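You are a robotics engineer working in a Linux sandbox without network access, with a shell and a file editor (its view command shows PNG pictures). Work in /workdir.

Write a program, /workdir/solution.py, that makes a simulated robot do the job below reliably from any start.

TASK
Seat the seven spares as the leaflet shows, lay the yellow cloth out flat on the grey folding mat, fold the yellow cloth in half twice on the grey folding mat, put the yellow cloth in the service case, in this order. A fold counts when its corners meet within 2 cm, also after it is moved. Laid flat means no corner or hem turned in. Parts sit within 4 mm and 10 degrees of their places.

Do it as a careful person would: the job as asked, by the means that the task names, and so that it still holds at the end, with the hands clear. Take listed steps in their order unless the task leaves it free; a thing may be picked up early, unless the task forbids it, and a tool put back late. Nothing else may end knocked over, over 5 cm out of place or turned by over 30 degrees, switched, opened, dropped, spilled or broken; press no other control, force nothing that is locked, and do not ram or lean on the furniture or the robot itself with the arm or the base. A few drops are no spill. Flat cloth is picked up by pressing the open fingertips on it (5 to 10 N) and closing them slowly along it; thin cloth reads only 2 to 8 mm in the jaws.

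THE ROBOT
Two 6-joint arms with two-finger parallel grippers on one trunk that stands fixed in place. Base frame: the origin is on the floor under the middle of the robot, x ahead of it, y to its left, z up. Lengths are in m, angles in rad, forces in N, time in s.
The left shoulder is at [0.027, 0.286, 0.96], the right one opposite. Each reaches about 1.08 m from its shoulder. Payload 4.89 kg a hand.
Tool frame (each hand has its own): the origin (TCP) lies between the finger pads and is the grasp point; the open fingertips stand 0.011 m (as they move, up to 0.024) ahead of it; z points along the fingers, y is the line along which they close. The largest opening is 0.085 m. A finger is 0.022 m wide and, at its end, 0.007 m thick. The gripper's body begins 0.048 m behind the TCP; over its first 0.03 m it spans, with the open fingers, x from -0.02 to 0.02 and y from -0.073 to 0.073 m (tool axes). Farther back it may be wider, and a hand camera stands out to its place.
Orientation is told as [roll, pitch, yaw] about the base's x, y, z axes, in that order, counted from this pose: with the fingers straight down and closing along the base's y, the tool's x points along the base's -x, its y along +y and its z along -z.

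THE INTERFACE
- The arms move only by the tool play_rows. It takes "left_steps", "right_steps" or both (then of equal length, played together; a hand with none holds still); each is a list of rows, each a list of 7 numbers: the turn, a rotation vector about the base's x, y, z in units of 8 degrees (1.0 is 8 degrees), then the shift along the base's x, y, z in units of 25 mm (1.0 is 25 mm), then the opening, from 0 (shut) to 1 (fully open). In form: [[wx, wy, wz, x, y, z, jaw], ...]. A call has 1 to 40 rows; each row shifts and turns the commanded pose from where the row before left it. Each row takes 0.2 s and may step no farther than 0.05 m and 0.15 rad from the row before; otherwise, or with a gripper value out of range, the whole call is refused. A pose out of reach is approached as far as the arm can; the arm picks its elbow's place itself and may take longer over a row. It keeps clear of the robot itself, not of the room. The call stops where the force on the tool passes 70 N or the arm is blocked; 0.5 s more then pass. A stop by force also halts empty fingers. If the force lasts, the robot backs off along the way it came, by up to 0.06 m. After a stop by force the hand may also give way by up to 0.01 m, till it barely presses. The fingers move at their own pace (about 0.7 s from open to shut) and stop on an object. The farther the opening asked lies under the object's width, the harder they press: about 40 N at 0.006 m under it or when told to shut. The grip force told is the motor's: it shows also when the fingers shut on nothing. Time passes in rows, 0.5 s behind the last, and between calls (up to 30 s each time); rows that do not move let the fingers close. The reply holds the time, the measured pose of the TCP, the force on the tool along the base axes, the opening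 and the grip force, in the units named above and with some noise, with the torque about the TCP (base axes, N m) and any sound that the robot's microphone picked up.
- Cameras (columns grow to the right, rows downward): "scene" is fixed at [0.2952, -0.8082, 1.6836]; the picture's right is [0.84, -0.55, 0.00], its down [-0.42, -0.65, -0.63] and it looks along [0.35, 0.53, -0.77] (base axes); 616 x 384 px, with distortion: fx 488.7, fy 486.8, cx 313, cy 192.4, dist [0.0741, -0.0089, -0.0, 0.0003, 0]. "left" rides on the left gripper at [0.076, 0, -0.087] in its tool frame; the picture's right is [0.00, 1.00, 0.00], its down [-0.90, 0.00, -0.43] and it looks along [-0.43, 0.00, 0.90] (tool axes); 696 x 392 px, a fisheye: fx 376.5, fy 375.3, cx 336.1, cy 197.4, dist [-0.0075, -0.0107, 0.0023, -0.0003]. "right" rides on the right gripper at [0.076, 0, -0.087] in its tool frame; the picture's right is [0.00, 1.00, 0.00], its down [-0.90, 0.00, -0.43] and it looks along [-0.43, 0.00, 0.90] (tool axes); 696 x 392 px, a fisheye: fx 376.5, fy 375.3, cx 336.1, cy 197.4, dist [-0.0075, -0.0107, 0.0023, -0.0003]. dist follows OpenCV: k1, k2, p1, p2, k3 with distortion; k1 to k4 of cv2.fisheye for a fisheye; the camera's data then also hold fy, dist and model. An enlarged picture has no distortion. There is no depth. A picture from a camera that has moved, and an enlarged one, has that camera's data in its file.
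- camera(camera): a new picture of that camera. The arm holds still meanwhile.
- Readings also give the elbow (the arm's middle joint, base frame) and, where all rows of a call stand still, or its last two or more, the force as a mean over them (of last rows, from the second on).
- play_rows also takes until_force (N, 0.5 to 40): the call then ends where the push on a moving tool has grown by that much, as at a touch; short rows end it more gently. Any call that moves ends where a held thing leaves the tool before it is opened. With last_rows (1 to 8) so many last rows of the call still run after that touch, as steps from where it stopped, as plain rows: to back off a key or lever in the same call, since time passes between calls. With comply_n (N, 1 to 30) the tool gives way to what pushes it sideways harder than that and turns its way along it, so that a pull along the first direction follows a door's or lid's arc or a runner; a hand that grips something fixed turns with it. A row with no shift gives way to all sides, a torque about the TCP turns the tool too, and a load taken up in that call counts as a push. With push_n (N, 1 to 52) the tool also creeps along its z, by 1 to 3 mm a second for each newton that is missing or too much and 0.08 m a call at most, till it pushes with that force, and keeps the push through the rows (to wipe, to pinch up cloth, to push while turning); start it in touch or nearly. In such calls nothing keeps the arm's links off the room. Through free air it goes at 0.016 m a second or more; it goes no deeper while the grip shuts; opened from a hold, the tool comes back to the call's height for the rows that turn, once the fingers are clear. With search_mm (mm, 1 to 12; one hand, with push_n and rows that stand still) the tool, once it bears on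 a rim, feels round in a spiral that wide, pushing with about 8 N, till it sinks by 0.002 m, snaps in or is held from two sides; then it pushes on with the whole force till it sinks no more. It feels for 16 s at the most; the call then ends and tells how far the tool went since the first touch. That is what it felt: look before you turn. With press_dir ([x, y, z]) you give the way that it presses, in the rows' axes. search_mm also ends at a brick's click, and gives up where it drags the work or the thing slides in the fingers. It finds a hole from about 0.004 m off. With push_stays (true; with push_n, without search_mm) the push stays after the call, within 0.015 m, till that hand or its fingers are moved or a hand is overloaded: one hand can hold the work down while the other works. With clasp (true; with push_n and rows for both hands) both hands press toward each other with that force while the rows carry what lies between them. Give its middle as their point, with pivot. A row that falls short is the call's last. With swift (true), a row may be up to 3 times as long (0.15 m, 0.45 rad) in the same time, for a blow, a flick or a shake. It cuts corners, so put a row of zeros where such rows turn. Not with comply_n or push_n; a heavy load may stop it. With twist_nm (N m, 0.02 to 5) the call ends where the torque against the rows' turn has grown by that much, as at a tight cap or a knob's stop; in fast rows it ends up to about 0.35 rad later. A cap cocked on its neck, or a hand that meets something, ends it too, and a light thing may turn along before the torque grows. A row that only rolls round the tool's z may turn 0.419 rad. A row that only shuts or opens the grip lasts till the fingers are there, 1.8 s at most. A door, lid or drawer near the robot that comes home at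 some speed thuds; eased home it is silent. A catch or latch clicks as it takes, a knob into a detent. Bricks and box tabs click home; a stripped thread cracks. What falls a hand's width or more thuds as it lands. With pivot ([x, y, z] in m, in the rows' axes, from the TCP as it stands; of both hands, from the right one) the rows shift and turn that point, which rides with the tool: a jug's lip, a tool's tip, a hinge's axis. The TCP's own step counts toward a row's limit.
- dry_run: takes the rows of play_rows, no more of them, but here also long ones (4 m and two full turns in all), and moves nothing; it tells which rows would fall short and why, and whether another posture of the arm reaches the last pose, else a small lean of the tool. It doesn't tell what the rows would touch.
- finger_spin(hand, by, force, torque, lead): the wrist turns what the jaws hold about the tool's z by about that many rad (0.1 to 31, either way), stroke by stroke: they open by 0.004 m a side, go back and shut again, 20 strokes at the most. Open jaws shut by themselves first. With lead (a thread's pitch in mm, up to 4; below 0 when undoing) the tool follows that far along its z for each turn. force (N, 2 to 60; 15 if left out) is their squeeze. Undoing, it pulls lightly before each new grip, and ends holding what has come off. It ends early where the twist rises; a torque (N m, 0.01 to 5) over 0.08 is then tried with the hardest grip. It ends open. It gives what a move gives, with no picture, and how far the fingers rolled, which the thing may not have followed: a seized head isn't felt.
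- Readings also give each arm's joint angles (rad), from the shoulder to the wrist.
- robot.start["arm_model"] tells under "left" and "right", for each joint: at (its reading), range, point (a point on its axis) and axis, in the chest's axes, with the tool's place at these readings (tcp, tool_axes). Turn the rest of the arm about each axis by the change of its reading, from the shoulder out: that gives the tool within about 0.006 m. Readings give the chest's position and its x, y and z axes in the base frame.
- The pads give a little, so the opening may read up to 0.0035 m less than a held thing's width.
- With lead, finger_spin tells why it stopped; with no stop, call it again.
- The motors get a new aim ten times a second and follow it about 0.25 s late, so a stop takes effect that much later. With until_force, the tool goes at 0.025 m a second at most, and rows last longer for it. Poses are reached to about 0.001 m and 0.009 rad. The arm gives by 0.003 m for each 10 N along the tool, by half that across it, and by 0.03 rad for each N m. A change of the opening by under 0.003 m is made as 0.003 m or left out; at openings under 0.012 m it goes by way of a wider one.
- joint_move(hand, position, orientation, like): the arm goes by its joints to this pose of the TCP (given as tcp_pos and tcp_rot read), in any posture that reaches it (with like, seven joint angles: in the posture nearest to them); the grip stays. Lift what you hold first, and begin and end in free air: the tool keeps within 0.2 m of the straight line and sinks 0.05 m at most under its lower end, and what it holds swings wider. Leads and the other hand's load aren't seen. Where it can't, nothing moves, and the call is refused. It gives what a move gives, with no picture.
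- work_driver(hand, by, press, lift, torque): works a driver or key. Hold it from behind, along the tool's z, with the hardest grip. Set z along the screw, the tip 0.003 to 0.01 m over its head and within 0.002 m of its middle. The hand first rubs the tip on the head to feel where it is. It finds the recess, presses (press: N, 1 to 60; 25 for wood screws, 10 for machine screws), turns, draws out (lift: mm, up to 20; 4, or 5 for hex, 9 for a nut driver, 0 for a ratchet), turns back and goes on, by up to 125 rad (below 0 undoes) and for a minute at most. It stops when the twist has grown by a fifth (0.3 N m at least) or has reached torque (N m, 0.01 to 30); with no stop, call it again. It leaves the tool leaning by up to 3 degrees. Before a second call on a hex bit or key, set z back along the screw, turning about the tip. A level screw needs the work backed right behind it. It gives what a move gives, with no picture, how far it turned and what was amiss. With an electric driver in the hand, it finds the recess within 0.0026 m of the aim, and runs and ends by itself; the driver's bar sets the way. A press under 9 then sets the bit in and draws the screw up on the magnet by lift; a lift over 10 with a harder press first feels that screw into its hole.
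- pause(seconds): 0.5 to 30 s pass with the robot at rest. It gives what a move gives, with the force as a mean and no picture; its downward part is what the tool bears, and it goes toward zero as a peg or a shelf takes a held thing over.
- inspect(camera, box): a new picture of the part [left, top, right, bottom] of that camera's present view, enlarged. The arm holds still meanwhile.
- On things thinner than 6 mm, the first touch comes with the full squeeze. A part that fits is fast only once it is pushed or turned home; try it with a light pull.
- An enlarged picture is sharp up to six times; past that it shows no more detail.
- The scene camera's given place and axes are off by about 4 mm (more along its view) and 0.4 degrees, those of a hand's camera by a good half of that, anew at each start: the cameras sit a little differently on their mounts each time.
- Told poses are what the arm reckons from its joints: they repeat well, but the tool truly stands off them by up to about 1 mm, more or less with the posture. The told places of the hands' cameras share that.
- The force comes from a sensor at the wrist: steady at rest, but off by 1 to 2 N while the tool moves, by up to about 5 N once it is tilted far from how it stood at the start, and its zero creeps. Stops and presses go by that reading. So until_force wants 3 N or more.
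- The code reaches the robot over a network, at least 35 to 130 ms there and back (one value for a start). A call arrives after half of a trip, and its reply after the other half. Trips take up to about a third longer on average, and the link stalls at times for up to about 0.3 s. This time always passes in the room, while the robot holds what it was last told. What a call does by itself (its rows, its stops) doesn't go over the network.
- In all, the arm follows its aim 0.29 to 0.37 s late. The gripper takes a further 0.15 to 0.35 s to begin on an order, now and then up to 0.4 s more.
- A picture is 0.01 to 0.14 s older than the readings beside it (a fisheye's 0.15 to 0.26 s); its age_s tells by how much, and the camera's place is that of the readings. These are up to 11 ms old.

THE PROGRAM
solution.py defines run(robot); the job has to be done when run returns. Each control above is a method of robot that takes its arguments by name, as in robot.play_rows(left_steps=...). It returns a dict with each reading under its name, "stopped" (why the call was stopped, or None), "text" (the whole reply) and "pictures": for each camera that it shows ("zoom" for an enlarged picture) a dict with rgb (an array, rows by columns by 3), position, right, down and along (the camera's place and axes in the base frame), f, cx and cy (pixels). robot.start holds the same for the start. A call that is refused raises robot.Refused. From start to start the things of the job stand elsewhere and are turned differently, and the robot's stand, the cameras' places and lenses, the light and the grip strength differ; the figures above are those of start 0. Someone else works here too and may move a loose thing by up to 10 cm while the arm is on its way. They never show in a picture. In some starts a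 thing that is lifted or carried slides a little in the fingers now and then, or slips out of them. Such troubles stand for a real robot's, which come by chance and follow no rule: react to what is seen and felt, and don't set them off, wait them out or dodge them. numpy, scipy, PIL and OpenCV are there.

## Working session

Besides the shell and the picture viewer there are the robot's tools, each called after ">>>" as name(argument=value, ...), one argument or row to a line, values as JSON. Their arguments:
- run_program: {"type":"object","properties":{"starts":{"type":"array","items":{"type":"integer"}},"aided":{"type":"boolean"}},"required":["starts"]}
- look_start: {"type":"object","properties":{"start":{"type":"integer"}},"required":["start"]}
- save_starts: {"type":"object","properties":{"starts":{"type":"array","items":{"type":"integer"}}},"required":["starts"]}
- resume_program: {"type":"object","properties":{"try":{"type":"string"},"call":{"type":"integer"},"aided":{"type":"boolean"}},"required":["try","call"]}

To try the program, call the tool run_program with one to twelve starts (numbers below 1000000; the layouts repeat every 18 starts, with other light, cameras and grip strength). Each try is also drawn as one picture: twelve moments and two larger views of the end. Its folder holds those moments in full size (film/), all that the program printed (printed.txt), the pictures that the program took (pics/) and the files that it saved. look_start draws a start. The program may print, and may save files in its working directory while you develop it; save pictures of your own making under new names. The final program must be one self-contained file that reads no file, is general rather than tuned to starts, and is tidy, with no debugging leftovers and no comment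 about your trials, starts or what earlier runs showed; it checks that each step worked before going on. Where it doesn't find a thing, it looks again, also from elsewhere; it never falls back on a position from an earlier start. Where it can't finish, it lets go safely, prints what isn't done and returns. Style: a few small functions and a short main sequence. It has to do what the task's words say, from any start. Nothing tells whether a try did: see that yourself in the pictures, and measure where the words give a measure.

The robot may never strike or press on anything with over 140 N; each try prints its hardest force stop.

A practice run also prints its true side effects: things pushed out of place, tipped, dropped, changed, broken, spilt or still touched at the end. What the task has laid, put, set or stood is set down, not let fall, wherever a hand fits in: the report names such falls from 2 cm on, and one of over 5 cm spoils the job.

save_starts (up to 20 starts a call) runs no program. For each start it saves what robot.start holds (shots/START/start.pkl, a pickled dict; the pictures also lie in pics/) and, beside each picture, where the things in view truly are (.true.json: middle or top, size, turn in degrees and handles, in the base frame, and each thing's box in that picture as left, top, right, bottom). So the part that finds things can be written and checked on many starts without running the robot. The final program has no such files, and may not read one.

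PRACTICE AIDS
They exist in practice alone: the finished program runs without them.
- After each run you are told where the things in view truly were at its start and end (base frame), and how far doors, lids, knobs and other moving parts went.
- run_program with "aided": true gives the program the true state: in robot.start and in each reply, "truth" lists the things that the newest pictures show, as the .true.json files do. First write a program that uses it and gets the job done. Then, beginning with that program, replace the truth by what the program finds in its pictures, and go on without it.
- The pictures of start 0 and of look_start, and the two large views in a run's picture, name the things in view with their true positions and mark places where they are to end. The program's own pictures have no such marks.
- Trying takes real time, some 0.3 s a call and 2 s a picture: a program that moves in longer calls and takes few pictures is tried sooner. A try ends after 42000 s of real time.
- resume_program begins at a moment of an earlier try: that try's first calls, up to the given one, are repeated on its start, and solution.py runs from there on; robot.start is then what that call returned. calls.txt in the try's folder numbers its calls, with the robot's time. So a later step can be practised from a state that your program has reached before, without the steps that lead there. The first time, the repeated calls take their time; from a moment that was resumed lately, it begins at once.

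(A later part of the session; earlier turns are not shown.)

```bash
cd /workdir; cat src/d_see.py; cat src/x_dev.py src/x_v.py src/m_cloth.py src/m_t1.py
```

```text
# ---------------------------------------------------------------- seeing the cloth

CLOTH, CLOTH_TOP = 0.273, MAT_TOP + 0.002
SIDE = {'left': 1, 'right': -1}
Tip = namedtuple('Tip', 'at out flaw index', defaults=(0, 0))
Cloth = namedtuple('Cloth', 'outline area tips pic')


def cross(a, b):
    return a[..., 0] * b[..., 1] - a[..., 1] * b[..., 0]


def fit_line(points):
    """A point on the best line, its direction from the first point to the last, and the largest miss."""
    middle = points.mean(0)
    way = np.linalg.svd(points - middle, full_matrices=False)[2][0]
    return middle, way * np.sign(way @ (points[-1] - points[0])), abs(cross(points - middle, way)).max()


def meet(a, b):
    return a[0] + a[1] * cross(b[0] - a[0], b[1]) / (cross(a[1], b[1]) + 1e-9)


def tips_of(outline):
    """The outline's sharp turns; the flaw tells how unlike a true corner each one looks."""
    before, after = outline - np.roll(outline, 12, 0), np.roll(outline, -12, 0) - outline
    turn = np.arctan2(cross(before, after), (before * after).sum(1))
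    tips = []
    for i in np.flatnonzero((turn > 0.6) & (turn == maximum_filter1d(turn, 25, mode='wrap'))):
        a, b = (fit_line(outline.take(i + way * np.arange(4, 24), 0, mode='wrap')) for way in (-1, 1))
        angle = np.degrees(np.arccos(np.clip(a[1] @ b[1], -1, 1)))
        flaw = max(0, (angle - 98) / 10, (75 - angle) / 40) + norm(meet(a, b) - outline[i]) / 0.004 + max(a[2], b[2]) / 0.003
        tips.append(Tip(outline[i], -unit(a[1] + b[1]), min(flaw, 9), i))
    return tips


def trace(pic, mid, half, scene, px=0.0006):
    """The largest yellow patch near mid, with its outline anticlockwise in 1 mm steps; None if there is none."""
    places = grid(mid, half, px)
    mask = (paint(blur(sample(pic, places, CLOTH_TOP), 1), 'yellow') > 0.5) & ~off_limits(places, scene)
    _, patches = cv2.connectedComponents(cv2.morphologyEx(np.uint8(mask), cv2.MORPH_CLOSE, np.ones((5, 5))))
    sizes = np.bincount(patches[mask], minlength=1)
    if sizes.max() * px ** 2 < 0.005:
        return None
    border = cv2.findContours(np.uint8(patches == sizes.argmax()), cv2.RETR_EXTERNAL, cv2.CHAIN_APPROX_NONE)[0][0][:, 0]
    points = gaussian_filter1d(places[border[:, 1], border[:, 0]], 1, axis=0, mode='wrap')
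    area = cross(points, np.roll(points, -1, 0)).sum() / 2
    points = points[::int(np.sign(area))]
    way = np.r_[0, norm(np.diff(points, axis=0)).cumsum()]
    outline = np.c_[tuple(np.interp(np.arange(0, way[-1], 0.001), way, part) for part in points.T)]
    return Cloth(outline, abs(area) / CLOTH ** 2, tips_of(outline), pic)


def stand_by(arms, hand, scene):
    """Take an empty hand out of the other's way."""
    here, spot = arms.pos(hand), np.r_[np.maximum(scene.mat[:2] + [-0.15, SIDE[hand] * 0.38], [0.42, -1]), TABLE + 0.26]
    if norm(here - spot) > 0.02:
        arms.go(hand, dict(p=[*here[:2], max(here[2], TABLE + 0.2)]), dict(p=spot, yaw=0))


def see_cloth(arms, scene, at, hand='left', radius=0.24):
    """The cloth from above, the view centred on it; None if it is not near at."""
    for _ in range(3):
        arms.jaw[hand] = OPEN
        cloth = trace(arms.view(hand, np.r_[at[:2], CLOTH_TOP], radius, 0.16 + radius, back=0.33 * radius), at, radius + 0.04, scene)
        if cloth is None:
            return None
        middle = (cloth.outline.min(0) + cloth.outline.max(0)) / 2
        pixels = project(cloth.pic, np.c_[cloth.outline, np.full(len(cloth.outline), CLOTH_TOP)])
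        if pixels.min() > 8 and (pixels < np.subtract(cloth.pic['rgb'].shape[1::-1], 8)).all() and norm(middle - at[:2]) < 0.09:
            break
        at = middle
    draw(arms, cloth, middle, hand)  #D
    return cloth


def find_cloth(arms, scene, at):
    """The cloth near at or anywhere else on the table."""
    places = [at, *placed([[0, 0.28], [0, 0], [0.15, 0.3], [0, -0.3], [0, -0.6], [0, 0.55]], scene.mat)]
    for place in places:
        hand = 'left' if place[1] > scene.mat[1] - 0.2 else 'right'
        stand_by(arms, HANDS[hand == 'left'], scene)
        cloth = see_cloth(arms, scene, place, hand)
        if cloth:
            return cloth
    raise Unfinished('the cloth was not found')


def corners_of(cloth):
    """Where the cloth's four sides would meet: near right, far right, far left, near left."""
    centre, _, turn = cv2.minAreaRect(np.float32(cloth.outline))
    sides = []
    for way in wrap(turn, 90) + np.array([180, -90, 0, 90]):
        out, across = local(cloth.outline, np.r_[centre, way]).T
        on_side = np.flatnonzero((out > 0) & (abs(across) < 0.7 * abs(across).max()))
        sides.append(fit_line(cloth.outline[on_side]))
    return np.array([meet(a, b) for a, b in zip(sides, sides[1:] + sides[:1])])


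def hem_at(a, b, part):
    """A place on the side from corner a to the next corner b."""
    return Tip(a + part * (b - a), turned(unit(b - a), -90))


def seams(cloth, px=0.0006):
    """Places inside the outline where an edge that lies on top shows as a line."""
    places = grid(cloth.outline.mean(0), 0.18, px)
    inside = cv2.fillPoly(np.zeros(places.shape[:2], np.uint8), [np.int32((cloth.outline - places[0, 0])[:, ::-1] / px)], 1)
    depth = cv2.distanceTransform(inside, cv2.DIST_L2, 3) * px
    shade, core = np.log(np.nan_to_num(sample(cloth.pic, places, CLOTH_TOP)[..., :2].mean(-1)) + 10), np.float32(depth > 0.003)
    shade, lines = core * (shade - blur(core * shade, 8) / (blur(core, 8) + 1e-6)), 0
    for turn in range(0, 180, 15):
        u, v = np.moveaxis(turned(np.dstack(np.mgrid[-20:21, -20:21]), turn), -1, 0)
        bell = np.exp(-(u / 10) ** 2 - (v / 1.7) ** 2)
        step, ridge = v * bell, (v ** 2 - np.average(v ** 2, weights=bell)) * bell
        lines = np.maximum(lines, np.hypot(*[cv2.filter2D(shade, -1, kernel / abs(kernel).sum()) for kernel in (step, ridge)]))
    return places[(depth > 0.006) & (lines > 3.5 * np.median(lines[depth > 0.006]))]


def flaws(cloth, limit, marks=()):
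    """The corners and hems that are turned in, by the outline and marks inside it; each flaw tells how far in it reaches."""
    corners, points = corners_of(cloth), np.vstack([cloth.outline, *marks])
    outs = turned(unit(np.roll(corners, -1, 0) - corners), -90)
    depths = ((corners - points[:, None]) * outs).sum(-1)
    size = depths.min(1) * (1 + (np.arange(len(points)) < len(cloth.outline))) * (depths.min(1) < 0.06)
    found = []
    while size.max() > limit:
        k = size.argmax()
        sides = depths[k] < depths[k].min() + 0.025
        found.append(Tip(points[k] + depths[k, sides] @ outs[sides], unit(outs[sides].sum(0)), size[k] * np.sqrt(sides.sum())))
        size[norm(points - points[k]) < 0.05] = 0
    log('   flaws', [(t.at.round(3).tolist(), round(heading(t.out)), round(t.flaw * 1000)) for t in found], 'sides', sides_of(corners).round(4), 'diag', norm(corners[:2] - corners[2:]).round(3))  #D
    return found


def sides_of(corners):
    return norm(corners - np.roll(corners, -1, 0))


def corner_tips(arms, scene, cloth):
    """The tips of the cloth's corners; each one's flaw is its height, from the parallax to a second view."""
    middle = cloth.outline.mean(0)
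    other = trace(arms.view('left', np.r_[middle, CLOTH_TOP], 0.24, 0.36, -90, back=0.1), middle, 0.28, scene)
    tips = []
    for out in unit(corners_of(cloth) - middle) if other else []:
        seen = np.array([view.outline[view.outline @ out > (view.outline @ out).max() - 0.0012].mean(0) for view in (cloth, other)])
        eyes = np.array([view.pic['position'] for view in (cloth, other)])
        slopes = (seen - eyes[:, :2]) / (eyes[:, 2:] - CLOTH_TOP)
        height = (seen[0] - seen[1]) @ unit(slopes[0] - slopes[1]) / norm(slopes[0] - slopes[1])
        tips.append(Tip(seen[0] - height * slopes[0], out, height))
    for C in [np.array(t['own_corners']) for t in arms.thing('yellow cloth')]: log('   heights', [(round(t.flaw * 1000), round((C[norm(C[:, :2] - t.at).argmin(), 2] - 0.743) * 1000), round(norm(C[:, :2] - t.at).min() * 1000)) for t in tips])  #D
    return tips


def edge_near(arms, hand, tip, lowest=False):
    """The edge of the cloth's top layer at a tip, or of whichever stands out farthest, from close by; None if there is none."""
    pic, pose = arms.look(hand, np.r_[tip.at, CLOTH_TOP], 0.04), np.r_[tip.at, heading(tip.out)]
    steps = np.dstack(np.mgrid[-0.03:0.02:0.0004, -0.013:0.013:0.0004])
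    image = np.nan_to_num(blur(sample(pic, placed(steps, pose), CLOTH_TOP), 1))
    yellow = paint(image, 'yellow') > 0.5
    yellow &= lowest | (image[..., 0] > 0.45 * np.percentile(yellow * image[..., 0], 97))
    covered = yellow.sum(1) > 3
    ends = [end for end in np.flatnonzero(covered[:-1] & ~covered[1:]) if covered[max(0, end - 9):end].sum() == 9]
    log('   edge', hand, (steps[ends, 0, 0] * 1000).round(1))  #D
    if not ends:
        return None
    last = slice(ends[0] - 9, ends[0])
    edge = (steps[ends[-1], 0, 0], 0) if lowest else (steps[ends[0], 0, 0], steps[last][yellow[last]][:, 1].mean())
    return tip._replace(at=placed(edge, pose))


def draw(arms, cloth, mid, tag):  #D
    im = np.nan_to_num(sample(cloth.pic, grid(mid, 0.21, 0.0006), CLOTH_TOP)).astype(np.uint8)[..., ::-1].copy()  #D
    cr = lambda p: tuple(int(v) for v in ((np.asarray(p)[:2] - mid[:2]) / 0.0006 + 350)[::-1])  #D
    for t in cloth.tips: cv2.circle(im, cr(t.at), 9, (255, 0, 0), 2); cv2.putText(im, '%.1f' % t.flaw, cr(t.at + 0.02 * t.out - [-0.005, 0.015]), 0, 1, (255, 255, 255), 3)  #D
    tr = (arms.thing('yellow cloth') or [None])[0]  #D
    for c in tr['own_corners'] if tr else []: cv2.circle(im, cr(c), 7, (0, 0, 255), -1); cv2.putText(im, '%d' % round((c[2] - 0.743) * 1000), cr(np.add(c, [0.008, 0.005, 0])), 0, 0.9, (0, 0, 255), 2)  #D
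    cv2.imwrite('sv_%03d_%s.jpg' % (arms.n, tag), im); pickle.dump((cloth.pic, tr, mid), open('sv_%03d_%s.pkl' % (arms.n, tag), 'wb'))  #D
    log('   cloth', arms.n, tag, 'area %.2f' % cloth.area, tr and tr['lies_open'], tr and tr['own_corners'])  #D


def truth_cloth(arms, hand='left'):
    r = arms.robot.camera(camera='scene'); arms.n += 1; arms.truth = r.get('truth')
    t = arms.thing('yellow cloth')[0]
    return np.array(t['own_corners']), t['lies_open']


def square(C):
    m = C.mean(0)
    return {k: C[np.argmax((C - m)[:, :2] @ v)] for k, v in dict(nl=(-1, 1), nr=(-1, -1), fl=(1, 1), fr=(1, -1)).items()}


def snap(arms, hand, at, r, tag):
    pic = arms.look(hand, at, r)
    cv2.imwrite('sv_%03d_%s.jpg' % (arms.n, tag), pic['rgb'][::-1, ::-1, ::-1])
    t = arms.thing('yellow cloth')
    if t: log('   snap', arms.n, tag, t[0]['lies_open'], t[0]['own_corners'])


def observe(arms, hand, at, yaw, dist=0.16, height=0.09, pitch=40):
    arms.go(hand, dict(p=[*(at[:2] - along(yaw) * dist), TABLE + height + 0.08], yaw=yaw, tilt=(pitch, 0), w=OPEN), dict(by=[0, 0, -0.08]))


def topview(arms, mat, tag, side=True):
    arms.move({'right': dict(p=[mat[0] - 0.15, mat[1] - 0.36, 1.0], yaw=0), 'left': dict(w=OPEN, by=[0, 0, 0.1])})
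    pic = arms.view('left', np.r_[mat[:2], MAT_TOP], 0.23, 0.36, 0, back=0.06)
    im = np.nan_to_num(sample(pic, grid(mat, 0.2, 0.0005), 0.744)).astype(np.uint8)[..., ::-1].copy()
    t = arms.thing('yellow cloth')[0]; C = np.array(t['own_corners'])
    for j, c in enumerate(C):
        q = ((c[:2] - mat[:2]) / 0.0005 + 400)[::-1].astype(int); cv2.circle(im, tuple(q), 4, (0, 0, 255), -1); cv2.putText(im, '%d' % round((c[2] - 0.743) * 1000), tuple(q + [6, -6]), 0, 0.8, (255, 0, 0), 2)
    cv2.imwrite('sv_%03d_%s.jpg' % (arms.n, tag), im)
    pickle.dump((pic, t, mat), open('sv_%03d_%s.pkl' % (arms.n, tag), 'wb'))
    log('   top', arms.n, tag, t['lies_open'], C.tolist(), 'sides', norm(C - np.roll(C, 1, 0)).round(3), 'diag', norm(C - np.roll(C, 2, 0))[:2].round(3))
    if side: sideview(arms, np.r_[C.mean(0)[:2], 0.75], tag)
    return C


def sideview(arms, p, tag, r=0.17):
    sc = arms.lens.get('scene')
    if sc is None: sc = arms.lens['scene'] = arms.robot.camera(camera='scene')['pictures']['scene']; arms.n += 1
    uv = project(sc, p); s = r / norm(p - sc['position']) * sc['f']
    b = np.clip([uv[0] - s * 1.2, uv[1] - s * 1.2, uv[0] + s * 1.2, uv[1] + s * 1.2], 0, [616, 384, 616, 384])
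    r = arms.robot.inspect(camera='scene', box=[int(v) for v in b]); arms.n += 1; arms.truth = r.get('truth')
    cv2.imwrite('sv_%03d_%s_s.jpg' % (arms.n, tag), r['pictures']['zoom']['rgb'][..., ::-1])
    log('   side', arms.n, tag, [t['own_corners'] for t in arms.thing('yellow cloth')])
MAT_TOP = TABLE + 0.002


def resumed(robot, state):
    arms = Arms(robot)
    mat, leaflet, case, mount = state
    arms.mount = {h: np.array(m) for h, m in mount.items()}
    return arms, SimpleNamespace(mat=np.array(mat), leaflet=np.array(leaflet), case=np.array(case), loose=[], filled=7)


def variant():
    import fcntl
    with open('/workdir/queue.txt', 'r+') as f:
        fcntl.flock(f, fcntl.LOCK_EX); lines = f.read().split('\n'); f.seek(0); f.truncate(); f.write('\n'.join(lines[1:]))
    log('VARIANT', lines[0])
    return SimpleNamespace(**eval('dict(%s)' % lines[0]))


def report(arms, scene, at, tag):
    cloth = find_cloth(arms, scene, at)
    flaws(cloth, 0.012); truth_gaps(arms)
    log(tag, arms.n, round(arms.reading['clock']))
    return cloth


def report_case(arms, scene):
    cloth = see_cloth(arms, scene, placed([-0.059, 0], scene.case), 'right', 0.14)
    if cloth: flaws(cloth, 0.012); log('   in case', local(cloth.outline, scene.case).min(0) + [0.059, 0], local(cloth.outline, scene.case).max(0) + [0.059, 0]); truth_gaps(arms)
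    log('STOW', arms.n, round(arms.reading['clock']))
    sideview(arms, np.r_[placed([-0.059, 0], scene.case), 0.75], 'case', 0.1)


def run(robot):
    arms = Arms(robot)
    try:
        vars(P).update(vars(variant())); CAP[0] = 600
        scene = survey(arms); scene.filled = 7
        pickle.dump((scene.mat, scene.leaflet, scene.case, arms.mount), open('scene.pkl', 'wb'))
        pack_cloth(arms, scene)
    except Unfinished as e:
        print('not done:', e); log('not done', e)
    except Exception:
        import traceback; log(traceback.format_exc()); print('BUG')


def run(robot):
    global SNAP
    vars(P).update(vars(variant())); SNAP = getattr(P, 'snap', 1)
    arms, scene = resumed(robot, STATE[P.s])
    cloth = report(arms, scene, scene.mat[:2] - [0.03, 0], 'START')
    if cloth.area > 0.8:
        cloth = smooth(arms, scene, cloth); truth_gaps(arms); log('SMOOTH', arms.n)
        fold_once(arms, scene, cloth); release(arms)
        cloth = report(arms, scene, scene.mat[:2] - [0.07, 0], 'FOLD1')
        log(sides_of(corners_of(cloth)))
    if getattr(P, 'upto', 1) > 1:
        if cloth.area > 0.4:
            fold_again(arms, scene, cloth); release(arms)
            cloth = report(arms, scene, scene.mat[:2] - [0.07, 0.05], 'FOLD2')
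            sideview(arms, np.r_[cloth.outline.mean(0), 0.75], 'e', 0.1)
        if P.upto > 2:
            stow(arms, scene, cloth); release(arms); report_case(arms, scene)
```

```bash
cd /workdir; cat src/b_see.py; cat src/c_spares.py
```

```text
# ---------------------------------------------------------------- pictures

def trued(pic, mount):
    """The picture with its camera's place and axes corrected by mount (a turn and a shift)."""
    frame = np.array([pic['right'], pic['down'], pic['along']]).T
    right, down, ahead = (frame @ Rotation.from_rotvec(mount[:3]).as_matrix()).T
    return dict(pic, right=right, down=down, along=ahead, position=pic['position'] + frame @ mount[3:])


def project(pic, points):
    frame = np.array([pic['right'], pic['down'], pic['along']]).T
    x, y, z = np.moveaxis((np.asarray(points, float) - pic['position']) @ frame, -1, 0)
    if pic.get('model') == 'fisheye':
        r = np.hypot(x, y) + 1e-12
        angle = np.arctan2(r, z)
        scale = angle * np.polyval([*pic['dist'][::-1], 1], angle ** 2) / r
    else:
        scale = 1 / np.maximum(z, 1e-6)
    return np.stack([pic['cx'] + pic['f'] * x * scale, pic['cy'] + pic.get('fy', pic['f']) * y * scale], -1)


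def unproject(pic, pixel, z):
    """Where the ray through a pixel of an enlarged picture meets height z."""
    ray = (pixel - [pic['cx'], pic['cy']]) / pic['f'] @ np.array([pic['right'], pic['down']]) + pic['along']
    return pic['position'] + ray * (z - pic['position'][2]) / ray[2]


def sample(pic, places, z):
    """The colours at a grid of places (x, y) at height z, NaN where unseen."""
    u, v = np.moveaxis(project(pic, np.dstack([places, np.full(places.shape[:2], z)])), -1, 0).astype(np.float32)
    return cv2.remap(pic['rgb'].astype(np.float32), u, v, cv2.INTER_LINEAR, borderValue=(np.nan,) * 3)


def grid(mid, half, px):
    """Places px apart round mid: rows along x, columns along y."""
    n = round(half / px)
    return mid[:2] + np.dstack(np.mgrid[-n:n + 1, -n:n + 1]) * px


def blur(image, sigma):
    return cv2.GaussianBlur(image, (0, 0), sigma)


def paint(image, colour):
    """How surely each pixel has a colour, from 0 to 1."""
    red, green, blue = np.moveaxis(np.log(image + 12), -1, 0)
    a, b = red - green, blue - green
    grey = (0.2 - abs(a), 0.2 - abs(b), (a + b) / 2 + 0.13)
    margins = {'green': (-0.05 - a, -0.04 - b, a + 0.7), 'red': (a - 1.1,), 'blue': (-0.5 - a, b - 0.05),
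               'orange': (a - 0.08, 1 - a, -0.35 - b), 'brown': (a - 0.05, -0.25 - b),
               'amber': (a - 0.05, 0.6 - a, -0.85 - b), 'yellow': (a + 0.02, 0.45 - a, -0.6 - b),
               'pale': (0.18 - abs(a), b + 0.45, green - 5), 'grey': grey, 'dark': (*grey, 5.2 - green),
               'white': ((green - 5.22) / 6, 0.25 - abs(a)), 'black': ((4.5 - np.maximum(red, green)) / 18,)}[colour]
    return np.nan_to_num(np.clip(0.5 + 12 * np.min(margins, 0), 0, 1))


def edges(image):
    """Edge directions as complex numbers of twice their angle, about 1 long on a clear edge."""
    dx, dy = np.nan_to_num(np.gradient(np.atleast_3d(blur(np.log(image + 25), 1)), axis=(0, 1)))
    field = ((dx + 1j * dy) ** 2).sum(-1)
    return field / (2.5 * blur(abs(field), 3) + 0.002)


def foam_only(image):
    """One channel in which the foam's top stands out from both the dark walls and the orange floors of its pockets."""
    shade = image[..., 2:] - 0.55 * image[..., :1]
    return 100 * np.clip(shade / np.median(np.r_[shade[shade > 8], 25]), 0.4, 1.3)


def circle(radius, x=0, y=0):
    """Outlines are given in mm and kept as rows of (x, y, normal) in m."""
    out = along(np.arange(0, 360, 7.5)).T
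    return np.c_[([x, y] + radius * out) / 1000, out]


def stroke(a, b):
    dx, dy = unit(np.subtract(b, a))
    count = int(np.clip(norm(np.subtract(b, a)) / 2.5, 2, 14))
    return np.c_[np.linspace(a, b, count + 2)[1:-1] / 1000, np.tile([dy, -dx], (count, 1))]


def box(dx, dy, x=0, y=0):
    corners = np.array([[dx, dy], [-dx, dy], [-dx, -dy], [dx, -dy]]) + [x, y]
    return np.vstack([stroke(a, b) for a, b in zip(corners, np.roll(corners, -1, 0))])


def match(pics, marks, mid, reach, px, turns=(0,), floor=TABLE):
    """Scores for every turn and place near mid. A mark is (mm above floor, outline, 'edge', 'rim' or colour, weight)."""
    pad = int(max(norm(shape[:, :2]).max() for _, shape, _, _ in marks) / px) + 2
    half = round(reach / px)
    size = 2 * half + 1
    score, seen = np.zeros((len(turns), size, size), np.float32), np.zeros((size, size))
    for pic in pics:
        maps = {z: sample(pic, grid(mid, (half + pad) * px, px), floor + z / 1000) for z in {mark[0] for mark in marks}}
        fields = {}
        for z, shape, cue, weight in marks:
            if (z, cue) not in fields:
                image = foam_only(maps[z]) if cue == 'rim' else maps[z]
                fields[z, cue] = edges(image) if cue in ('edge', 'rim') else paint(image, cue)
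            field = fields[z, cue]
            for k, turn in enumerate(turns):
                cells = np.rint(turned(shape[:, :2], turn) / px).astype(int) + pad
                ways = (turned(shape[:, 2:], turn) @ [1, -1j]) ** 2 if np.iscomplexobj(field) else np.ones(len(shape))
                for (i, j), way in zip(cells, (ways * weight / len(shape)).tolist()):
                    score[k] += (field[i:i + size, j:j + size] * way).real
        seen += ~np.isnan(maps[z][pad:-pad, pad:-pad, 0])
    return score / np.maximum(seen, min(2, len(pics))) / sum(max(mark[3], 0) for mark in marks)


def locate(pics, marks, mid, reach, px, turns=(0,), floor=TABLE):
    """The best score near mid and its pose (x, y, turn)."""
    score = match(pics, marks, mid, reach, px, turns, floor)
    k, i, j = np.unravel_index(score.argmax(), score.shape)
    return score.max(), np.r_[mid[:2] + (np.array([i, j]) - round(reach / px)) * px, turns[k]]


def calibrate(pics, landmarks, pose, px):
    """How a camera truly sits on its hand, from a thing's landmarks (mark, place on it) in several views."""
    sightings = []
    for pic in pics:
        for mark, spot in landmarks:
            score, at = locate([pic], [mark], placed(spot, pose), 50 * px, px, (pose[2],))
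            z = TABLE + mark[0] / 1000
            if score > 0.3:
                sightings.append((pic, project(pic, [*at[:2], z]), z, spot))

    def misses(x):
        seen = [unproject(trued(pic, x[:6]), pixel, z)[:2] - placed(spot, x[6:]) for pic, pixel, z, spot in sightings]
        return np.r_[np.ravel(seen) / 0.0003, x[:3] / 0.004, x[3:6] / 0.0025]

    fit = least_squares(misses, np.r_[np.zeros(6), pose], loss='soft_l1', x_scale='jac')
    log('   calib', len(sightings), np.degrees(fit.x[:3]), fit.x[3:6] * 1000, fit.x[6:], np.median(abs(fit.fun)) * 0.3)  #D
    return fit.x[:6], fit.x[6:]


# ---------------------------------------------------------------- finding the mat, the case and the spares

# Per spare, in m: radius, height, width between the pads, height of the fingertips over its foot.
SPARES = {'filter': (0.012, 0.049, 0.024, 0.027), 'grease': (0.020, 0.045, 0.040, 0.024),
          'oil': (0.015, 0.085, 0.030, 0.030), 'shock': (0.010, 0.061, 0.016, 0.034),
          'relay': (0.019, 0.044, 0.028, 0.024), 'cup': (0.015, 0.043, 0.014, 0.026)}
# Its bands from foot to top, in mm: from, to, radius, colour.
BANDS = {'filter': [(0, 8, 12, 'black'), (8, 41, 11.5, 'amber'), (41, 49, 12, 'black')],
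         'grease': [(0, 34, 19.7, 'white'), (34, 45, 20, 'black')],
         'oil': [(0, 20, 15, 'white'), (20, 46, 15, 'red'), (46, 55, 13, 'white'), (61, 70, 8.4, 'red')],
         'shock': [(0, 28, 8, 'black'), (33, 45, 8, 'black'), (55, 61, 6, 'white')],
         'relay': [(0, 7, 14, 'black'), (7, 44, 13.5, 'orange')],
         'cup': [(0, 26, 13.5, 'blue'), (26, 38, 8.3, 'brown')]}
LOOKS = {
    ('filter', 'upright'): [(45, circle(12), 'edge', 2), (49, circle(7), 'dark', 1), (25, circle(9), 'green', -1),
                            (49, circle(17), 'dark', -0.4), (49, circle(4), 'pale', -1)],
    ('grease', 'upright'): [(40, circle(20), 'edge', 1.5), (45, circle(16), 'grey', 1), (45, circle(4), 'pale', 0.5),
                            (20, circle(16), 'green', -1), (45, circle(16), 'pale', -0.7)],
    ('oil', 'upright'): [(48, circle(15), 'edge', 1), (67, circle(8.4), 'edge', 1), (70, circle(6), 'red', 1),
                         (53, circle(12.5), 'pale', 0.6), (20, circle(11), 'green', -1)],
    ('shock', 'upright'): [(58, circle(6), 'edge', 2), (61, circle(3.5), 'pale', 1), (61, circle(9), 'pale', -0.7),
                           (20, circle(5), 'green', -1), (20, circle(6), 'brown', -1), (20, circle(6), 'blue', -1)],
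    ('relay', 'upright'): [(43, box(13.4, 13.4), 'edge', 2), (44, box(10, 10), 'orange', 1),
                           (22, circle(10), 'green', -1), (30, circle(28), 'orange', -0.4)],
    ('cup', 'upright'): [(19, circle(14), 'edge', 1), (43, circle(4.3), 'edge', 0.5), (19, circle(12), 'blue', 1.2),
                         (37, circle(5), 'blue', -0.6), (37, circle(5), 'green', -1)],
    ('grease', 'inverted'): [(42, circle(19.7), 'edge', 2), (45, circle(15), 'pale', 1), (45, circle(5), 'dark', -1)],
    ('relay', 'inverted'): [(42, box(14, 14), 'edge', 2), (44, box(10, 10), 'dark', 1), (44, box(18, 18), 'dark', -1)]}


def lying_looks(name):
    """Marks of a spare on its side, about its middle, with its top toward +x."""
    axis, middle = max(band[2] for band in BANDS[name]), SPARES[name][1] * 500
    marks = []
    for a, b, r, colour in BANDS[name]:
        a, b, top = a - middle, b - middle, axis + 0.95 * r
        sides = [np.vstack([stroke((a, y), (b, y)) for y in (-out, out)]) for out in (r, r + 5)]
        ends = np.vstack([stroke((x, -0.6 * r), (x, 0.6 * r)) for x in (a, b)])
        marks += [(top if name == 'relay' else axis, sides[0], 'edge', (b - a) / 25), (top, ends, 'edge', 0.7),
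                  (top, box(0.35 * (b - a), 0.55 * r, (a + b) / 2), colour, 1), (axis, sides[1], colour, -0.4)]
    return marks


LOOKS.update({(name, 'lying'): lying_looks(name) for name in SPARES})
LOOKS['cup', 'lying'][0] = (14, stroke((-19, -14), (-19, 14)), 'blue', 1)
LOOKS['cup', 'lying'] += [(14, box(17, 18, -8), 'blue', -1)]
LOOKS['grease', 'lying'] += [(38, box(3, 14, 17), 'white', -1), (38, box(14, 12, -6), 'white', 1)]
# The leaflet's order, with each pocket's place on the case (mm) and its outline.
POCKETS = [('filter', (122.5, -62), circle(13.4)), ('grease', (119.5, 0), circle(21.4)),
           ('oil', (122.5, 62), circle(16.4)), ('shock', (64.5, -24), circle(9.4)),
           ('relay', (64.5, 23), box(15.4, 15.4)), ('cup', (66.5, -69), circle(16.4)), ('cup', (66.5, 69), circle(16.4))]
FOAM = [(19, shape + np.r_[spot, 0, 0] / 1000, 'rim', 1) for _, spot, shape in POCKETS]
CASE = [(22, box(152, 96), 'edge', 2), (10, box(70, 70, -59), 'orange', 1),
        (19, stroke((94, -80), (94, 80)), 'dark', 1), (0, box(175, 119), 'orange', -1)]
MAT = [(2, box(178, 178), 'edge', 1), (2, box(165, 165), 'grey', 1), (2, box(165, 165), 'green', -0.5),
       (0, box(190, 190), 'green', 0.5)]
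LEAFLET = [(0, stroke((0, -210), (0, 210)), 'edge', 1), (10, stroke((4, -205), (4, 205)), 'pale', 1),
           (0, stroke((-12, -200), (-12, 200)), 'pale', -0.7), (0, stroke((-12, -200), (-12, 200)), 'green', 0.5),
           *[(10, stroke((4, y - 8), (4, y + 8)), 'pale', 0.2 if abs(y) < 210 else -0.3) for y in (-220, -200, 200, 220)]]
MAT_TOP, CASE_FLOOR, FOAM_TOP = TABLE + 0.002, TABLE + 0.004, TABLE + 0.019
Spare = namedtuple('Spare', 'name pose state floor sure', defaults=('upright', TABLE, True))


def search(arms, hand, marks, name, near=None):
    """Find a large thing from high up, from elsewhere if the first view does not show it."""
    side = 1 if hand == 'left' else -1
    for x, y in (0.42, 0.25), (0.6, 0.2), (0.5, 0.45), (0.55, 0.02):
        arms.go(hand, dict(p=[x, side * y, TABLE + 0.46], yaw=0))
        mid, reach = (np.array([x + 0.2, side * y]), 0.45) if near is None else (near, 0.2)
        score, pose = locate([arms.look(hand)], marks, mid, reach, 0.003, range(-30, 31, 3))
        log('   search', name, score, pose)  #D
        if score > 0.6:
            return pose
    raise Unfinished(f'the {name} was not found')


def find_mat(arms):
    """Find the mat and calibrate the left camera on its corners."""
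    mat = search(arms, 'left', MAT, 'folding mat')
    pics = [arms.view('left', np.r_[mat[:2], MAT_TOP], 0.27, height, yaw, back=0.06)
            for height, yaw in ((0.36, 0), (0.36, 90), (0.22, 90), (0.22, -90), (0.36, -90))]
    _, mat = locate(pics, MAT[:1], mat, 0.015, 0.001, mat[2] + np.arange(-3, 3.1, 0.5))
    corners = [((2, np.vstack([stroke((-15 * a, 0), (-70 * a, 0)), stroke((0, -15 * b), (0, -70 * b))]), 'edge', 1),
                0.1775 * np.array([a, b])) for a in (1, -1) for b in (1, -1)]
    arms.mount['left'], mat = calibrate(pics, corners, mat, 0.0004)
    log('   mat', mat, [t['top'] for t in arms.thing('mat')])  #D
    return mat


def pocket(k, case):
    return np.r_[placed(np.divide(POCKETS[k][1], 1000), case), case[2]]


def foam_view(arms, case, height=0.17, yaw=0):
    return arms.view('right', np.r_[placed([0.094, 0], case), FOAM_TOP], 0.12, height, yaw, back=0)


def sight_case(pic, case, filled=0):
    """The case's pose from its rim and empty pockets, or None if they are not about where they were."""
    marks = FOAM[filled:] + [(24, box(152, 96), 'edge', 1)]
    score, rough = locate([pic], marks, case, 0.03, 0.0008, case[2] + np.arange(-6, 6.1, 1))
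    _, pose = locate([pic], marks, rough, 0.003, 0.00025, rough[2] + np.arange(-1.2, 1.3, 0.2))
    log('   case', round(score, 2), pose)  #D
    return pose if score > 0.4 else None


def find_case(arms, filled=0, case=None):
    """The case's pose; it is searched for if it is not where it last stood."""
    for yaw in 0, -90, 90, 0:
        rough = search(arms, 'right', CASE, 'service case') if case is None else case
        pic = foam_view(arms, rough, yaw=yaw) if FOAM[filled:] else arms.view('right', np.r_[rough[:2], FOAM_TOP], 0.2, 0.32, yaw)
        case = sight_case(pic, rough, filled)
        if case is not None:
            return case
    raise Unfinished('the pockets of the case were not found')


def calibrate_on_case(arms, case):
    pics = [foam_view(arms, case, height, yaw) for height, yaw in ((0.14, 0), (0.14, -90), (0.28, -90), (0.28, 90), (0.14, 90))]
    landmarks = [((19, shape, 'rim', 1), np.divide(spot, 1000)) for _, spot, shape in POCKETS]
    arms.mount['right'], case = calibrate(pics, landmarks, case, 0.0002)
    return case


def floor_at(places, scene):
    """The height of what a spare would lie on."""
    x, y = np.moveaxis(local(places, scene.case), -1, 0)
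    in_case, on_mat = (abs(x) < 0.152) & (abs(y) < 0.096), abs(local(places, scene.mat)).max(-1) < 0.178
    return np.select([in_case & (x > 0.035), in_case, on_mat], [FOAM_TOP, CASE_FLOOR, MAT_TOP], TABLE)


def off_limits(places, scene):
    """Where no loose spare can be: the leaflet, which has pictures of them, and the pockets already filled."""
    x, y = np.moveaxis(local(places, scene.leaflet), -1, 0)
    filled = [norm(places - pocket(k, scene.case)[:2]) < 0.012 for k in range(scene.filled)]
< truncated lines 273-321 >
...loor_at(at[:2], scene))
        fits = [(*locate(pics, marks, at, 0.03, 0.001, turns_of(*kind, 10), floor), kind, floor) for kind, marks in LOOKS.items()
                for floor in {under, min(under, CASE_FLOOR) if kind[1] == 'upright' else under}]
        score, pose, kind, floor = max(fits, key=lambda fit: fit[0] + 0.12 * (fit[2][0] == name))
        log('   examine', arms.n, name, pose, floor, ['%s %s %.2f' % (*f[2], f[0]) for f in sorted(fits, key=lambda f: -f[0])[:3]], [((t['centre'][:2] - pose[:2]) * 1000, t['tilt']) for t in arms.thing(name) if norm(t['centre'][:2] - pose[:2]) < 0.04])  #D
        if kind[0] != name or score < 0.4 or off_limits(pose[:2], scene):
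            return None
        if norm(pose[:2] - at[:2]) < 0.015 and floor_at(pose[:2], scene) == under:
            break
        at = pose
    turns = pose[2] + np.arange(-7.5, 7.6, 1.5) if len(turns_of(*kind, 10)) > 1 else (0,)
    _, pose = locate(pics, LOOKS[kind], pose, 0.002, 0.00025, turns, floor)
    if kind[1] != 'upright': pickle.dump((pics, name, kind, pose, floor, arms.truth), open('ex_%03d.pkl' % arms.n, 'wb'))  #D
    if kind == ('filter', 'lying'):
        pose[2] = filter_heading(pics, pose, floor)
    return Spare(name, pose, kind[1], floor, score > 0.55 or floor == TABLE)


def tries_at(at, failures):
    return sum(norm(at[:2] - failure[:2]) < 0.008 for failure in failures)


def find_spare(arms, scene, name, guesses, failures):
    """A spare at a guessed place or wherever it has got to, but not where three attempts have failed."""
    areas = [guess[:2] for guess in guesses[:1]]
    areas += list(placed([[0.03, -0.23], [0.03, 0.1], [0.03, -0.5], [0.28, -0.3], [0.03, 0.4]], scene.case))
    wider = (spare.pose for mid in areas for spare in spot_spares(arms, scene, mid, [name] * 4, fallen=True))
    for at in chain(guesses, wider):
        spare = tries_at(at, failures) < 3 and examine(arms, scene, name, at)
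        if spare and tries_at(spare.pose, failures) < 3:
            return spare
    raise Unfinished(f'the {name} was not found')


# ---------------------------------------------------------------- seating the spares

DROP = []  #D
def grip_height(name, floor):
    return floor + SPARES[name][3] + tip_ahead(SPARES[name][2])


def obstacles(scene):
    """Points (x, y, z) on the case's walls, the leaflet and the other spares."""
    walls = [np.linspace((x, -0.094), (x, 0.094), 40) for x in (-0.15, 0.035, 0.15)]
    walls += [np.linspace((-0.15, y), (0.15, y), 60) for y in (-0.094, 0.094)]
    points = [(*at, TABLE + 0.024) for at in placed(np.vstack(walls), scene.case)]
    points += [(*placed([0.36 * z, y], scene.leaflet), TABLE + z) for z in (0.03, 0.08, 0.14) for y in np.linspace(-0.22, 0.22, 45)]
    seated = [Spare(POCKETS[k][0], pocket(k, scene.case), floor=CASE_FLOOR) for k in range(scene.filled)]
    for name, pose, _, floor, _ in scene.loose + seated:
        radius, height = SPARES[name][:2]
        for r, z in (radius, min(height, 0.024 if name == 'cup' else 0.058)), (0.008, height):
            points += [(*pose[:2] + r * along(a), floor + z) for a in range(0, 360, 20)]
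    return np.array(points)


def clearance(at, yaw, opening, tips, scene):
    """The least room round the open hand with its fingertips at height tips, up to 2 cm."""
    points = obstacles(scene)
    points = points[points[:, 2] > tips]
    x, y = abs(local(points, np.r_[at[:2], yaw])).T
    up = points[:, 2] - tips
    out = np.minimum(0.073, opening / 2 + np.interp(up, [0, 0.02, 0.04, 0.06], [0.008, 0.011, 0.026, 0.05]))
    return np.maximum(x - np.interp(up, [0.025, 0.04], [0.012, 0.02]), y - out).min(initial=0.02)


def best_yaw(spare, gap, scene):
    """The hand's yaw with the most room round a standing spare."""
    _, _, width, tips = SPARES[spare.name]
    yaws = wrap(spare.pose[2], 90) + np.array([-90, 0, 90]) if spare.name == 'relay' else np.arange(-90, 91, 10)
    return max(yaws[abs(yaws) < 105],
               key=lambda yaw: clearance(spare.pose, yaw, width + gap, spare.floor + tips - 0.003, scene) - 2e-5 * abs(yaw))


def holds(arms, name):
    return abs(arms.width('right') - SPARES[name][2]) < 0.0045


def let_go(arms, gap=0.01):
    arms.go('right', dict(w=min(OPEN, arms.width('right') + gap)))
    arms.go('right', dict(by=[0, 0, 0.09]), step=0.02)


def lower(arms, at, z, **goal):
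    """Lower the right hand until it feels something; gives how far over z that is."""
    arms.go('right', dict(p=[*at, z - 0.011], **goal), step=0.002, until_force=4)
    return arms.pos('right')[2] - z


def pick(arms, spare, scene):
    """Grip a standing spare, checking on the way down that it is still there; tells whether it is in the hand."""
    name, pose, _, floor, _ = spare
    _, height, width, _ = SPARES[name]
    arms.go('right', dict(p=[*pose[:2], TABLE + 0.15], yaw=best_yaw(spare, 0.018, scene), w=width + 0.018),
            dict(p=[*pose[:2], floor + min(height, 0.055) + 0.03]), step=0.03)
    pic = arms.look('right', np.r_[pose[:2], floor + 0.04], 0.04)
    still_there, _ = locate([pic], LOOKS[name, 'upright'], pose, 0.004, 0.0004, (pose[2],), floor)
    log('   still %.2f' % still_there)  #D
    if still_there > 0.15 and arms.go('right', dict(p=[*pose[:2], grip_height(name, floor)]), step=0.005, until_force=5):
        arms.go('right', dict(w=width - 0.012))
        arms.say('grip', 'right')  #D
        if holds(arms, name):
            return True
    let_go(arms)
    return False


def carry(arms, to, yaw, scene, radius, below):
    """Carry a spare that ends below under the hand over a point, as low as may be; tells whether it is still held."""
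    start, points, width = arms.pos('right')[:2], obstacles(scene), arms.width('right')

    def needed(via):
        path = np.vstack([np.linspace(start, via, 40), np.linspace(via, to, 40)])
        gap = norm(points[:, None, :2] - path).min(1)
        return max([TABLE + 0.024 + below, *points[gap < radius + 0.006, 2] + below,
                    *points[gap < width / 2 + 0.03, 2] + tip_ahead(width)]) + 0.012

    via = min([(start + to) / 2 + r * along(a) for r in (0, 0.04, 0.08) for a in range(90, 271, 45)], key=needed)
    z = needed(via)
    log('   carry foot %.3f' % (z - below - TABLE), via - (start + to) / 2)  #D
    for goal in dict(p=[*start, z]), dict(p=[*via, z], yaw=yaw), dict(p=[*to, z]):
        if not arms.go('right', goal, step=0.022) and arms.reading['stopped'] or arms.width('right') < arms.jaw['right'] + 0.004:
            arms.say('LOST', 'right')  #D
            return False
        if DROP and scene.filled not in DROP and np.random.default_rng(arms.n + int(start[0] * 1e5)).random() < (0.3 if goal['p'][0] == start[0] else 1):  #D
            DROP.append(scene.filled); arms.go('right', dict(by=[*(to - via) * 0.6 * (arms.n % 3 > 0) * ('yaw' in goal), 0.005], tilt=(25, 10))); arms.go('right', dict(w=0.07)); arms.go('right', dict(by=[0, 0, 0.03], tilt=(0, 0))); return False  #D
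    return True


def load(arms):
    """The force and torque on the right hand, at rest."""
    readings = [arms.robot.pause(seconds=0.5) for _ in range(2)]
    arms.n += 2  #D
    return np.mean([[r['right_mean force'], r['right_wrist_torque']] for r in readings], 0)


def insert(arms, name, at):
    """Lower the held spare into its pocket. Where it lands on the rim, the wrist's torque tells on which side."""
    z = grip_height(name, CASE_FLOOR)
    spots = at + np.array([r * along(a) for r, n in ((0, 1), (0.0017, 6), (0.0034, 12)) for a in np.arange(n) * 360 / n])
    odds = -norm(spots - at) / 0.002
    for _ in range(5):
        spot = spots[odds.argmax()]
        arms.go('right', dict(p=[*spot, z + 0.024]), step=0.015)
        free = load(arms)
        high = lower(arms, spot, z)
        arms.say('down %.1f' % (high * 1000), 'right')  #D
        if high > 0.003 and holds(arms, name):
            arms.move({'right': {}, 'n': 6}, push_n=7, push_stays=True)
            force, torque = load(arms) - free
            contact = (np.array([-torque[1], torque[0]]) - (z - CASE_FLOOR) * force[:2]) / max(force[2], 5)
            arms.say('push %.1f' % ((arms.pos('right')[2] - z) * 1000), 'right'); log('     lever', contact * 1000)  #D
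            if name == 'filter' or norm(contact) < 0.004:
                arms.move({'right': {}, 'n': 6}, push_n=25)
                arms.say('firm %.1f' % ((arms.pos('right')[2] - z) * 1000), 'right')  #D
            odds -= 10 * (norm(spots - spot) < 0.001) + (spots - spot) @ contact / (norm(spots - spot) + 0.001) / 0.005
        if not holds(arms, name) or arms.pos('right')[2] - z < 0.0095:
            return holds(arms, name)
    return False


def press_home(arms, name, at):
    """Press a spare to the floor of its pocket with the shut fingers; tells whether its top ends at the right height."""
    z = CASE_FLOOR + SPARES[name][1] + tip_ahead(0)
    arms.go('right', dict(p=[*at, z + 0.035], w=0), dict(p=[*at, z + 0.016]), step=0.015)
    high = lower(arms, at, z)
    for force in 20, 35, 50:
        arms.say('top %.1f' % (high * 1000), 'right')  #D
        if high > 0.0015:
            arms.move({'right': {}, 'n': 8}, push_n=force)
            arms.go('right', dict(p=[*at, z + high + 0.003]))
            high = lower(arms, at, z)
        else: break  #D
    arms.go('right', dict(by=[0, 0, 0.06]), step=0.02)
    return -0.008 < high < 0.003


def seat(arms, spare, scene):
    """Bring a standing spare into the next pocket; tells whether it sits. If it will not go in, it is put back."""
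    name, target = spare.name, pocket(scene.filled, scene.case)
    if norm(spare.pose[:2] - target[:2]) < 0.003 and spare.floor == CASE_FLOOR:
        return press_home(arms, name, target[:2])
    if not pick(arms, spare, scene):
        return False
    home_yaw, yaw = arms.angles('right')[0], best_yaw(Spare(name, target, floor=CASE_FLOOR), 0.01, scene)
    size = SPARES[name][0], grip_height(name, 0)
    inserted = carry(arms, target[:2], yaw, scene, *size) and insert(arms, name, target[:2])
    if not inserted and holds(arms, name) and carry(arms, spare.pose[:2], home_yaw, scene, *size):
        lower(arms, spare.pose[:2], grip_height(name, spare.floor))
    let_go(arms)
    return inserted and press_home(arms, name, target[:2])


def fetch(arms, spare, scene, bench, tries):
    """Lay a fallen spare along the bench, a free spot of the mat; tells whether the grip found it."""
    name, pose, state, floor, _ = spare
    height, across = SPARES[name][1], max(band[2] for band in BANDS[name]) / 500
    tips = floor + (0.003 if state == 'lying' else height - 0.018)
    grips = [(placed([x * height, 0], pose), 0, across + 0.014) for x in (0, -0.2, 0.2, -0.45, 0.45)]
    if height < 0.07:
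        length = height if state == 'lying' else across
        grips[3:3] = [(placed([0, y], pose), 90, length + 0.014) for y in (0, -0.008, 0.008)]
    grips.sort(key=lambda grip: -min(0.002, clearance(grip[0], pose[2] + grip[1], grip[2], tips + 0.003, scene)))
    at, turn, opening = grips[2 * tries]
    arms.go('right', dict(p=[*at, TABLE + 0.15], yaw=wrap(pose[2] + turn + 25, 180) - 25, w=opening), dict(p=[*at, tips + 0.06]))
    arms.go('right', dict(p=[*at, tips + tip_ahead(opening - 0.02)]), step=0.004, until_force=5)
    z = arms.pos('right')[2] - floor
    arms.go('right', dict(w=0))
    arms.say('fetch', 'right')  #D
    gripped = arms.width('right') > 0.006
    if gripped and carry(arms, bench[:2], bench[2] + turn, scene, height / 2 + norm(at - pose[:2]), z):
        arms.go('right', dict(p=[*bench[:2], MAT_TOP + z + 0.02]), step=0.02)
        lower(arms, bench[:2], MAT_TOP + z)
    let_go(arms, 0.016)
    return gripped


def roll_over(arms, spare, yaw):
    """Turn a spare on the bench by a quarter turn: an inverted one onto its side, a lying one onto its foot."""
    name, pose, state, _, _ = spare
    radius, height, _, _ = SPARES[name]
    if state == 'lying':
        yaw, ahead, before, after = 35 + wrap(pose[2] - 35), 0.034 - height / 2, max(0.026, radius + 0.008), 0.034
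    else:
        ahead, before, after = 0.012, 0.036, radius + 0.012
    at = placed([ahead, 0], np.r_[pose[:2], yaw])
    arms.go('right', dict(p=[*at, TABLE + 0.12], yaw=yaw, w=2 * radius + 0.02), dict(tilt=(-50, 0)),
            dict(p=[*at, MAT_TOP + before + 0.04], tilt=(-50, 0)))
    arms.go('right', dict(p=[*at, MAT_TOP + before], tilt=(-50, 0)), step=0.004, until_force=5)
    arms.go('right', dict(w=0))
    arms.say('roll', 'right')  #D
    arms.go('right', dict(by=[0, 0, 0.025]), dict(p=[*at, MAT_TOP + after + 0.018], tilt=(40, 0)), step=0.015)
    lower(arms, at, MAT_TOP + after, tilt=(40, 0))
    arms.say('rolled', 'right')  #D
    let_go(arms, 0.03)
    arms.go('right', dict(p=[*at, TABLE + 0.15]))


def seat_next(arms, scene):
    """Seat the leaflet's next spare; if it has fallen over, it is first stood up on the mat."""
    names = [name for name, _, _ in POCKETS[scene.filled:]]
    bench = placed([-0.07, -0.055], scene.mat)
    bench = np.r_[bench, heading(bench - ARM_ROOT['right'][:2]) - 95]
    guesses, failures, stale = [], [], all(other.name != names[0] for other in scene.loose)
    for attempt in range(18):
        if stale:
            scene.loose, stale = spot_spares(arms, scene, placed([0.03, -0.23], scene.case), names), False
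        spare = find_spare(arms, scene, names[0], guesses + [other.pose for other in scene.loose if other.name == names[0]], failures)
        scene.loose = [other for other in scene.loose if norm(other.pose[:2] - spare.pose[:2]) > 0.02]
        period = 180 if spare.state == 'lying' else 90 if spare.name == 'relay' else 1
        if spare.state == 'upright':
            sits = seat(arms, spare, scene)
            log('SEAT', scene.filled, spare.name, attempt, sits)  #D
            guesses, stale, scene.filled = [arms.pos('right')], True, scene.filled + sits
            scene.case = find_case(arms, scene.filled, scene.case)
            if sits:
                return
            failures += [spare.pose] * (1 if spare.sure else 2)
            continue
        if norm(spare.pose[:2] - bench[:2]) < 0.04 and abs(wrap(spare.pose[2] - bench[2], period)) < 11:
            roll_over(arms, spare, bench[2])
        elif not fetch(arms, spare, scene, bench, tries_at(spare.pose, failures)):
            failures += [spare.pose] * (1 if spare.sure else 2)
        guesses = [arms.pos('right')]
    raise Unfinished(f'the {names[0]} could not be seated')


def survey(arms):
    """Find the mat, the leaflet and the case, and calibrate both hand cameras on them."""
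    arms.move({hand: dict(by=[0, 0, TABLE + 0.46 - arms.pos(hand)[2]]) for hand in HANDS})
    arms.park('right')
    mat = find_mat(arms)
    arms.park('left')
    case = calibrate_on_case(arms, find_case(arms))
    leaflet = search(arms, 'right', LEAFLET, 'leaflet', placed([0.36, 0.03], case))
    return SimpleNamespace(mat=mat, leaflet=leaflet, case=case, loose=[], filled=0)
```

```bash
cd /workdir; cat src/m_spares.py; cat build.sh b.sh; cat dev/stages.py; ls runs | tail -14; python3 dev/stages.py 087 380 61 62 67 71
```

```text
def run(robot):
    arms = Arms(robot)
    try:
        scene = survey(arms)
        
        while scene.filled < len(POCKETS):
            seat_next(arms, scene)
    except Unfinished as e:
        print('not done:', e)
    except Exception:  #D
        import traceback; log(traceback.format_exc()); print('BUG')  #D
    arms.say('end', 'right')  #D
#!/bin/bash
# usage: build.sh files...   (dev build);  FINAL=1 build.sh files...
cd /workdir/src
if [ -n "$FINAL" ]; then cat "$@" | grep -v '#D$' > ../solution.py; else cat "$@" > ../solution.py; fi
cd ..; python3 -c "import ast;ast.parse(open('solution.py').read())" && wc -l solution.py
#!/bin/bash
./build.sh a_base.py b_see.py c_spares.py d_see.py e_flat.py $( [ -f src/f_fold.py ] && echo f_fold.py ) x_dev.py state.py "$@"
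import sys, glob, re, cv2, numpy as np
sys.path.insert(0,'dev'); from sheet import sheet
run, size = sys.argv[1], int(sys.argv[2]); ims=[]
for s in sys.argv[3:]:
    r='runs/%s_start%s'%(run,s); L=open(r+'/log.txt').read().split('\n')
    tops=sorted(glob.glob(r+'/sv_*_left.jpg')+glob.glob(r+'/sv_*_right.jpg'), key=lambda x:int(x.split('sv_')[1].split('_')[0]))
    num=lambda x:int(x.split('sv_')[1].split('_')[0])
    row=[]
    for tag in 'FLAT','FOLD1','FOLD2','STOW':
        l=[l for l in L if l.startswith(tag)]
        if not l: row.append(np.zeros((size,size,3),np.uint8)); continue
        n=int(l[0].split()[-2]); x=[t for t in tops if num(t)<=n][-1]
        im=cv2.imread(x)
        if tag in('FOLD2','STOW'): im=im[150:550,150:550]
        im=cv2.resize(im,(size,size),interpolation=cv2.INTER_AREA); cv2.putText(im,'%s %s:%d'%(tag,s,n),(3,18),0,0.6,(255,255,255),2); row.append(im)
    ims+=row
sheet(ims,4,size)
085_start46
086_start46
087_start54
087_start55
087_start56
087_start57
087_start58
087_start59
087_start61
087_start62
087_start64
087_start67
087_start68
087_start71
```

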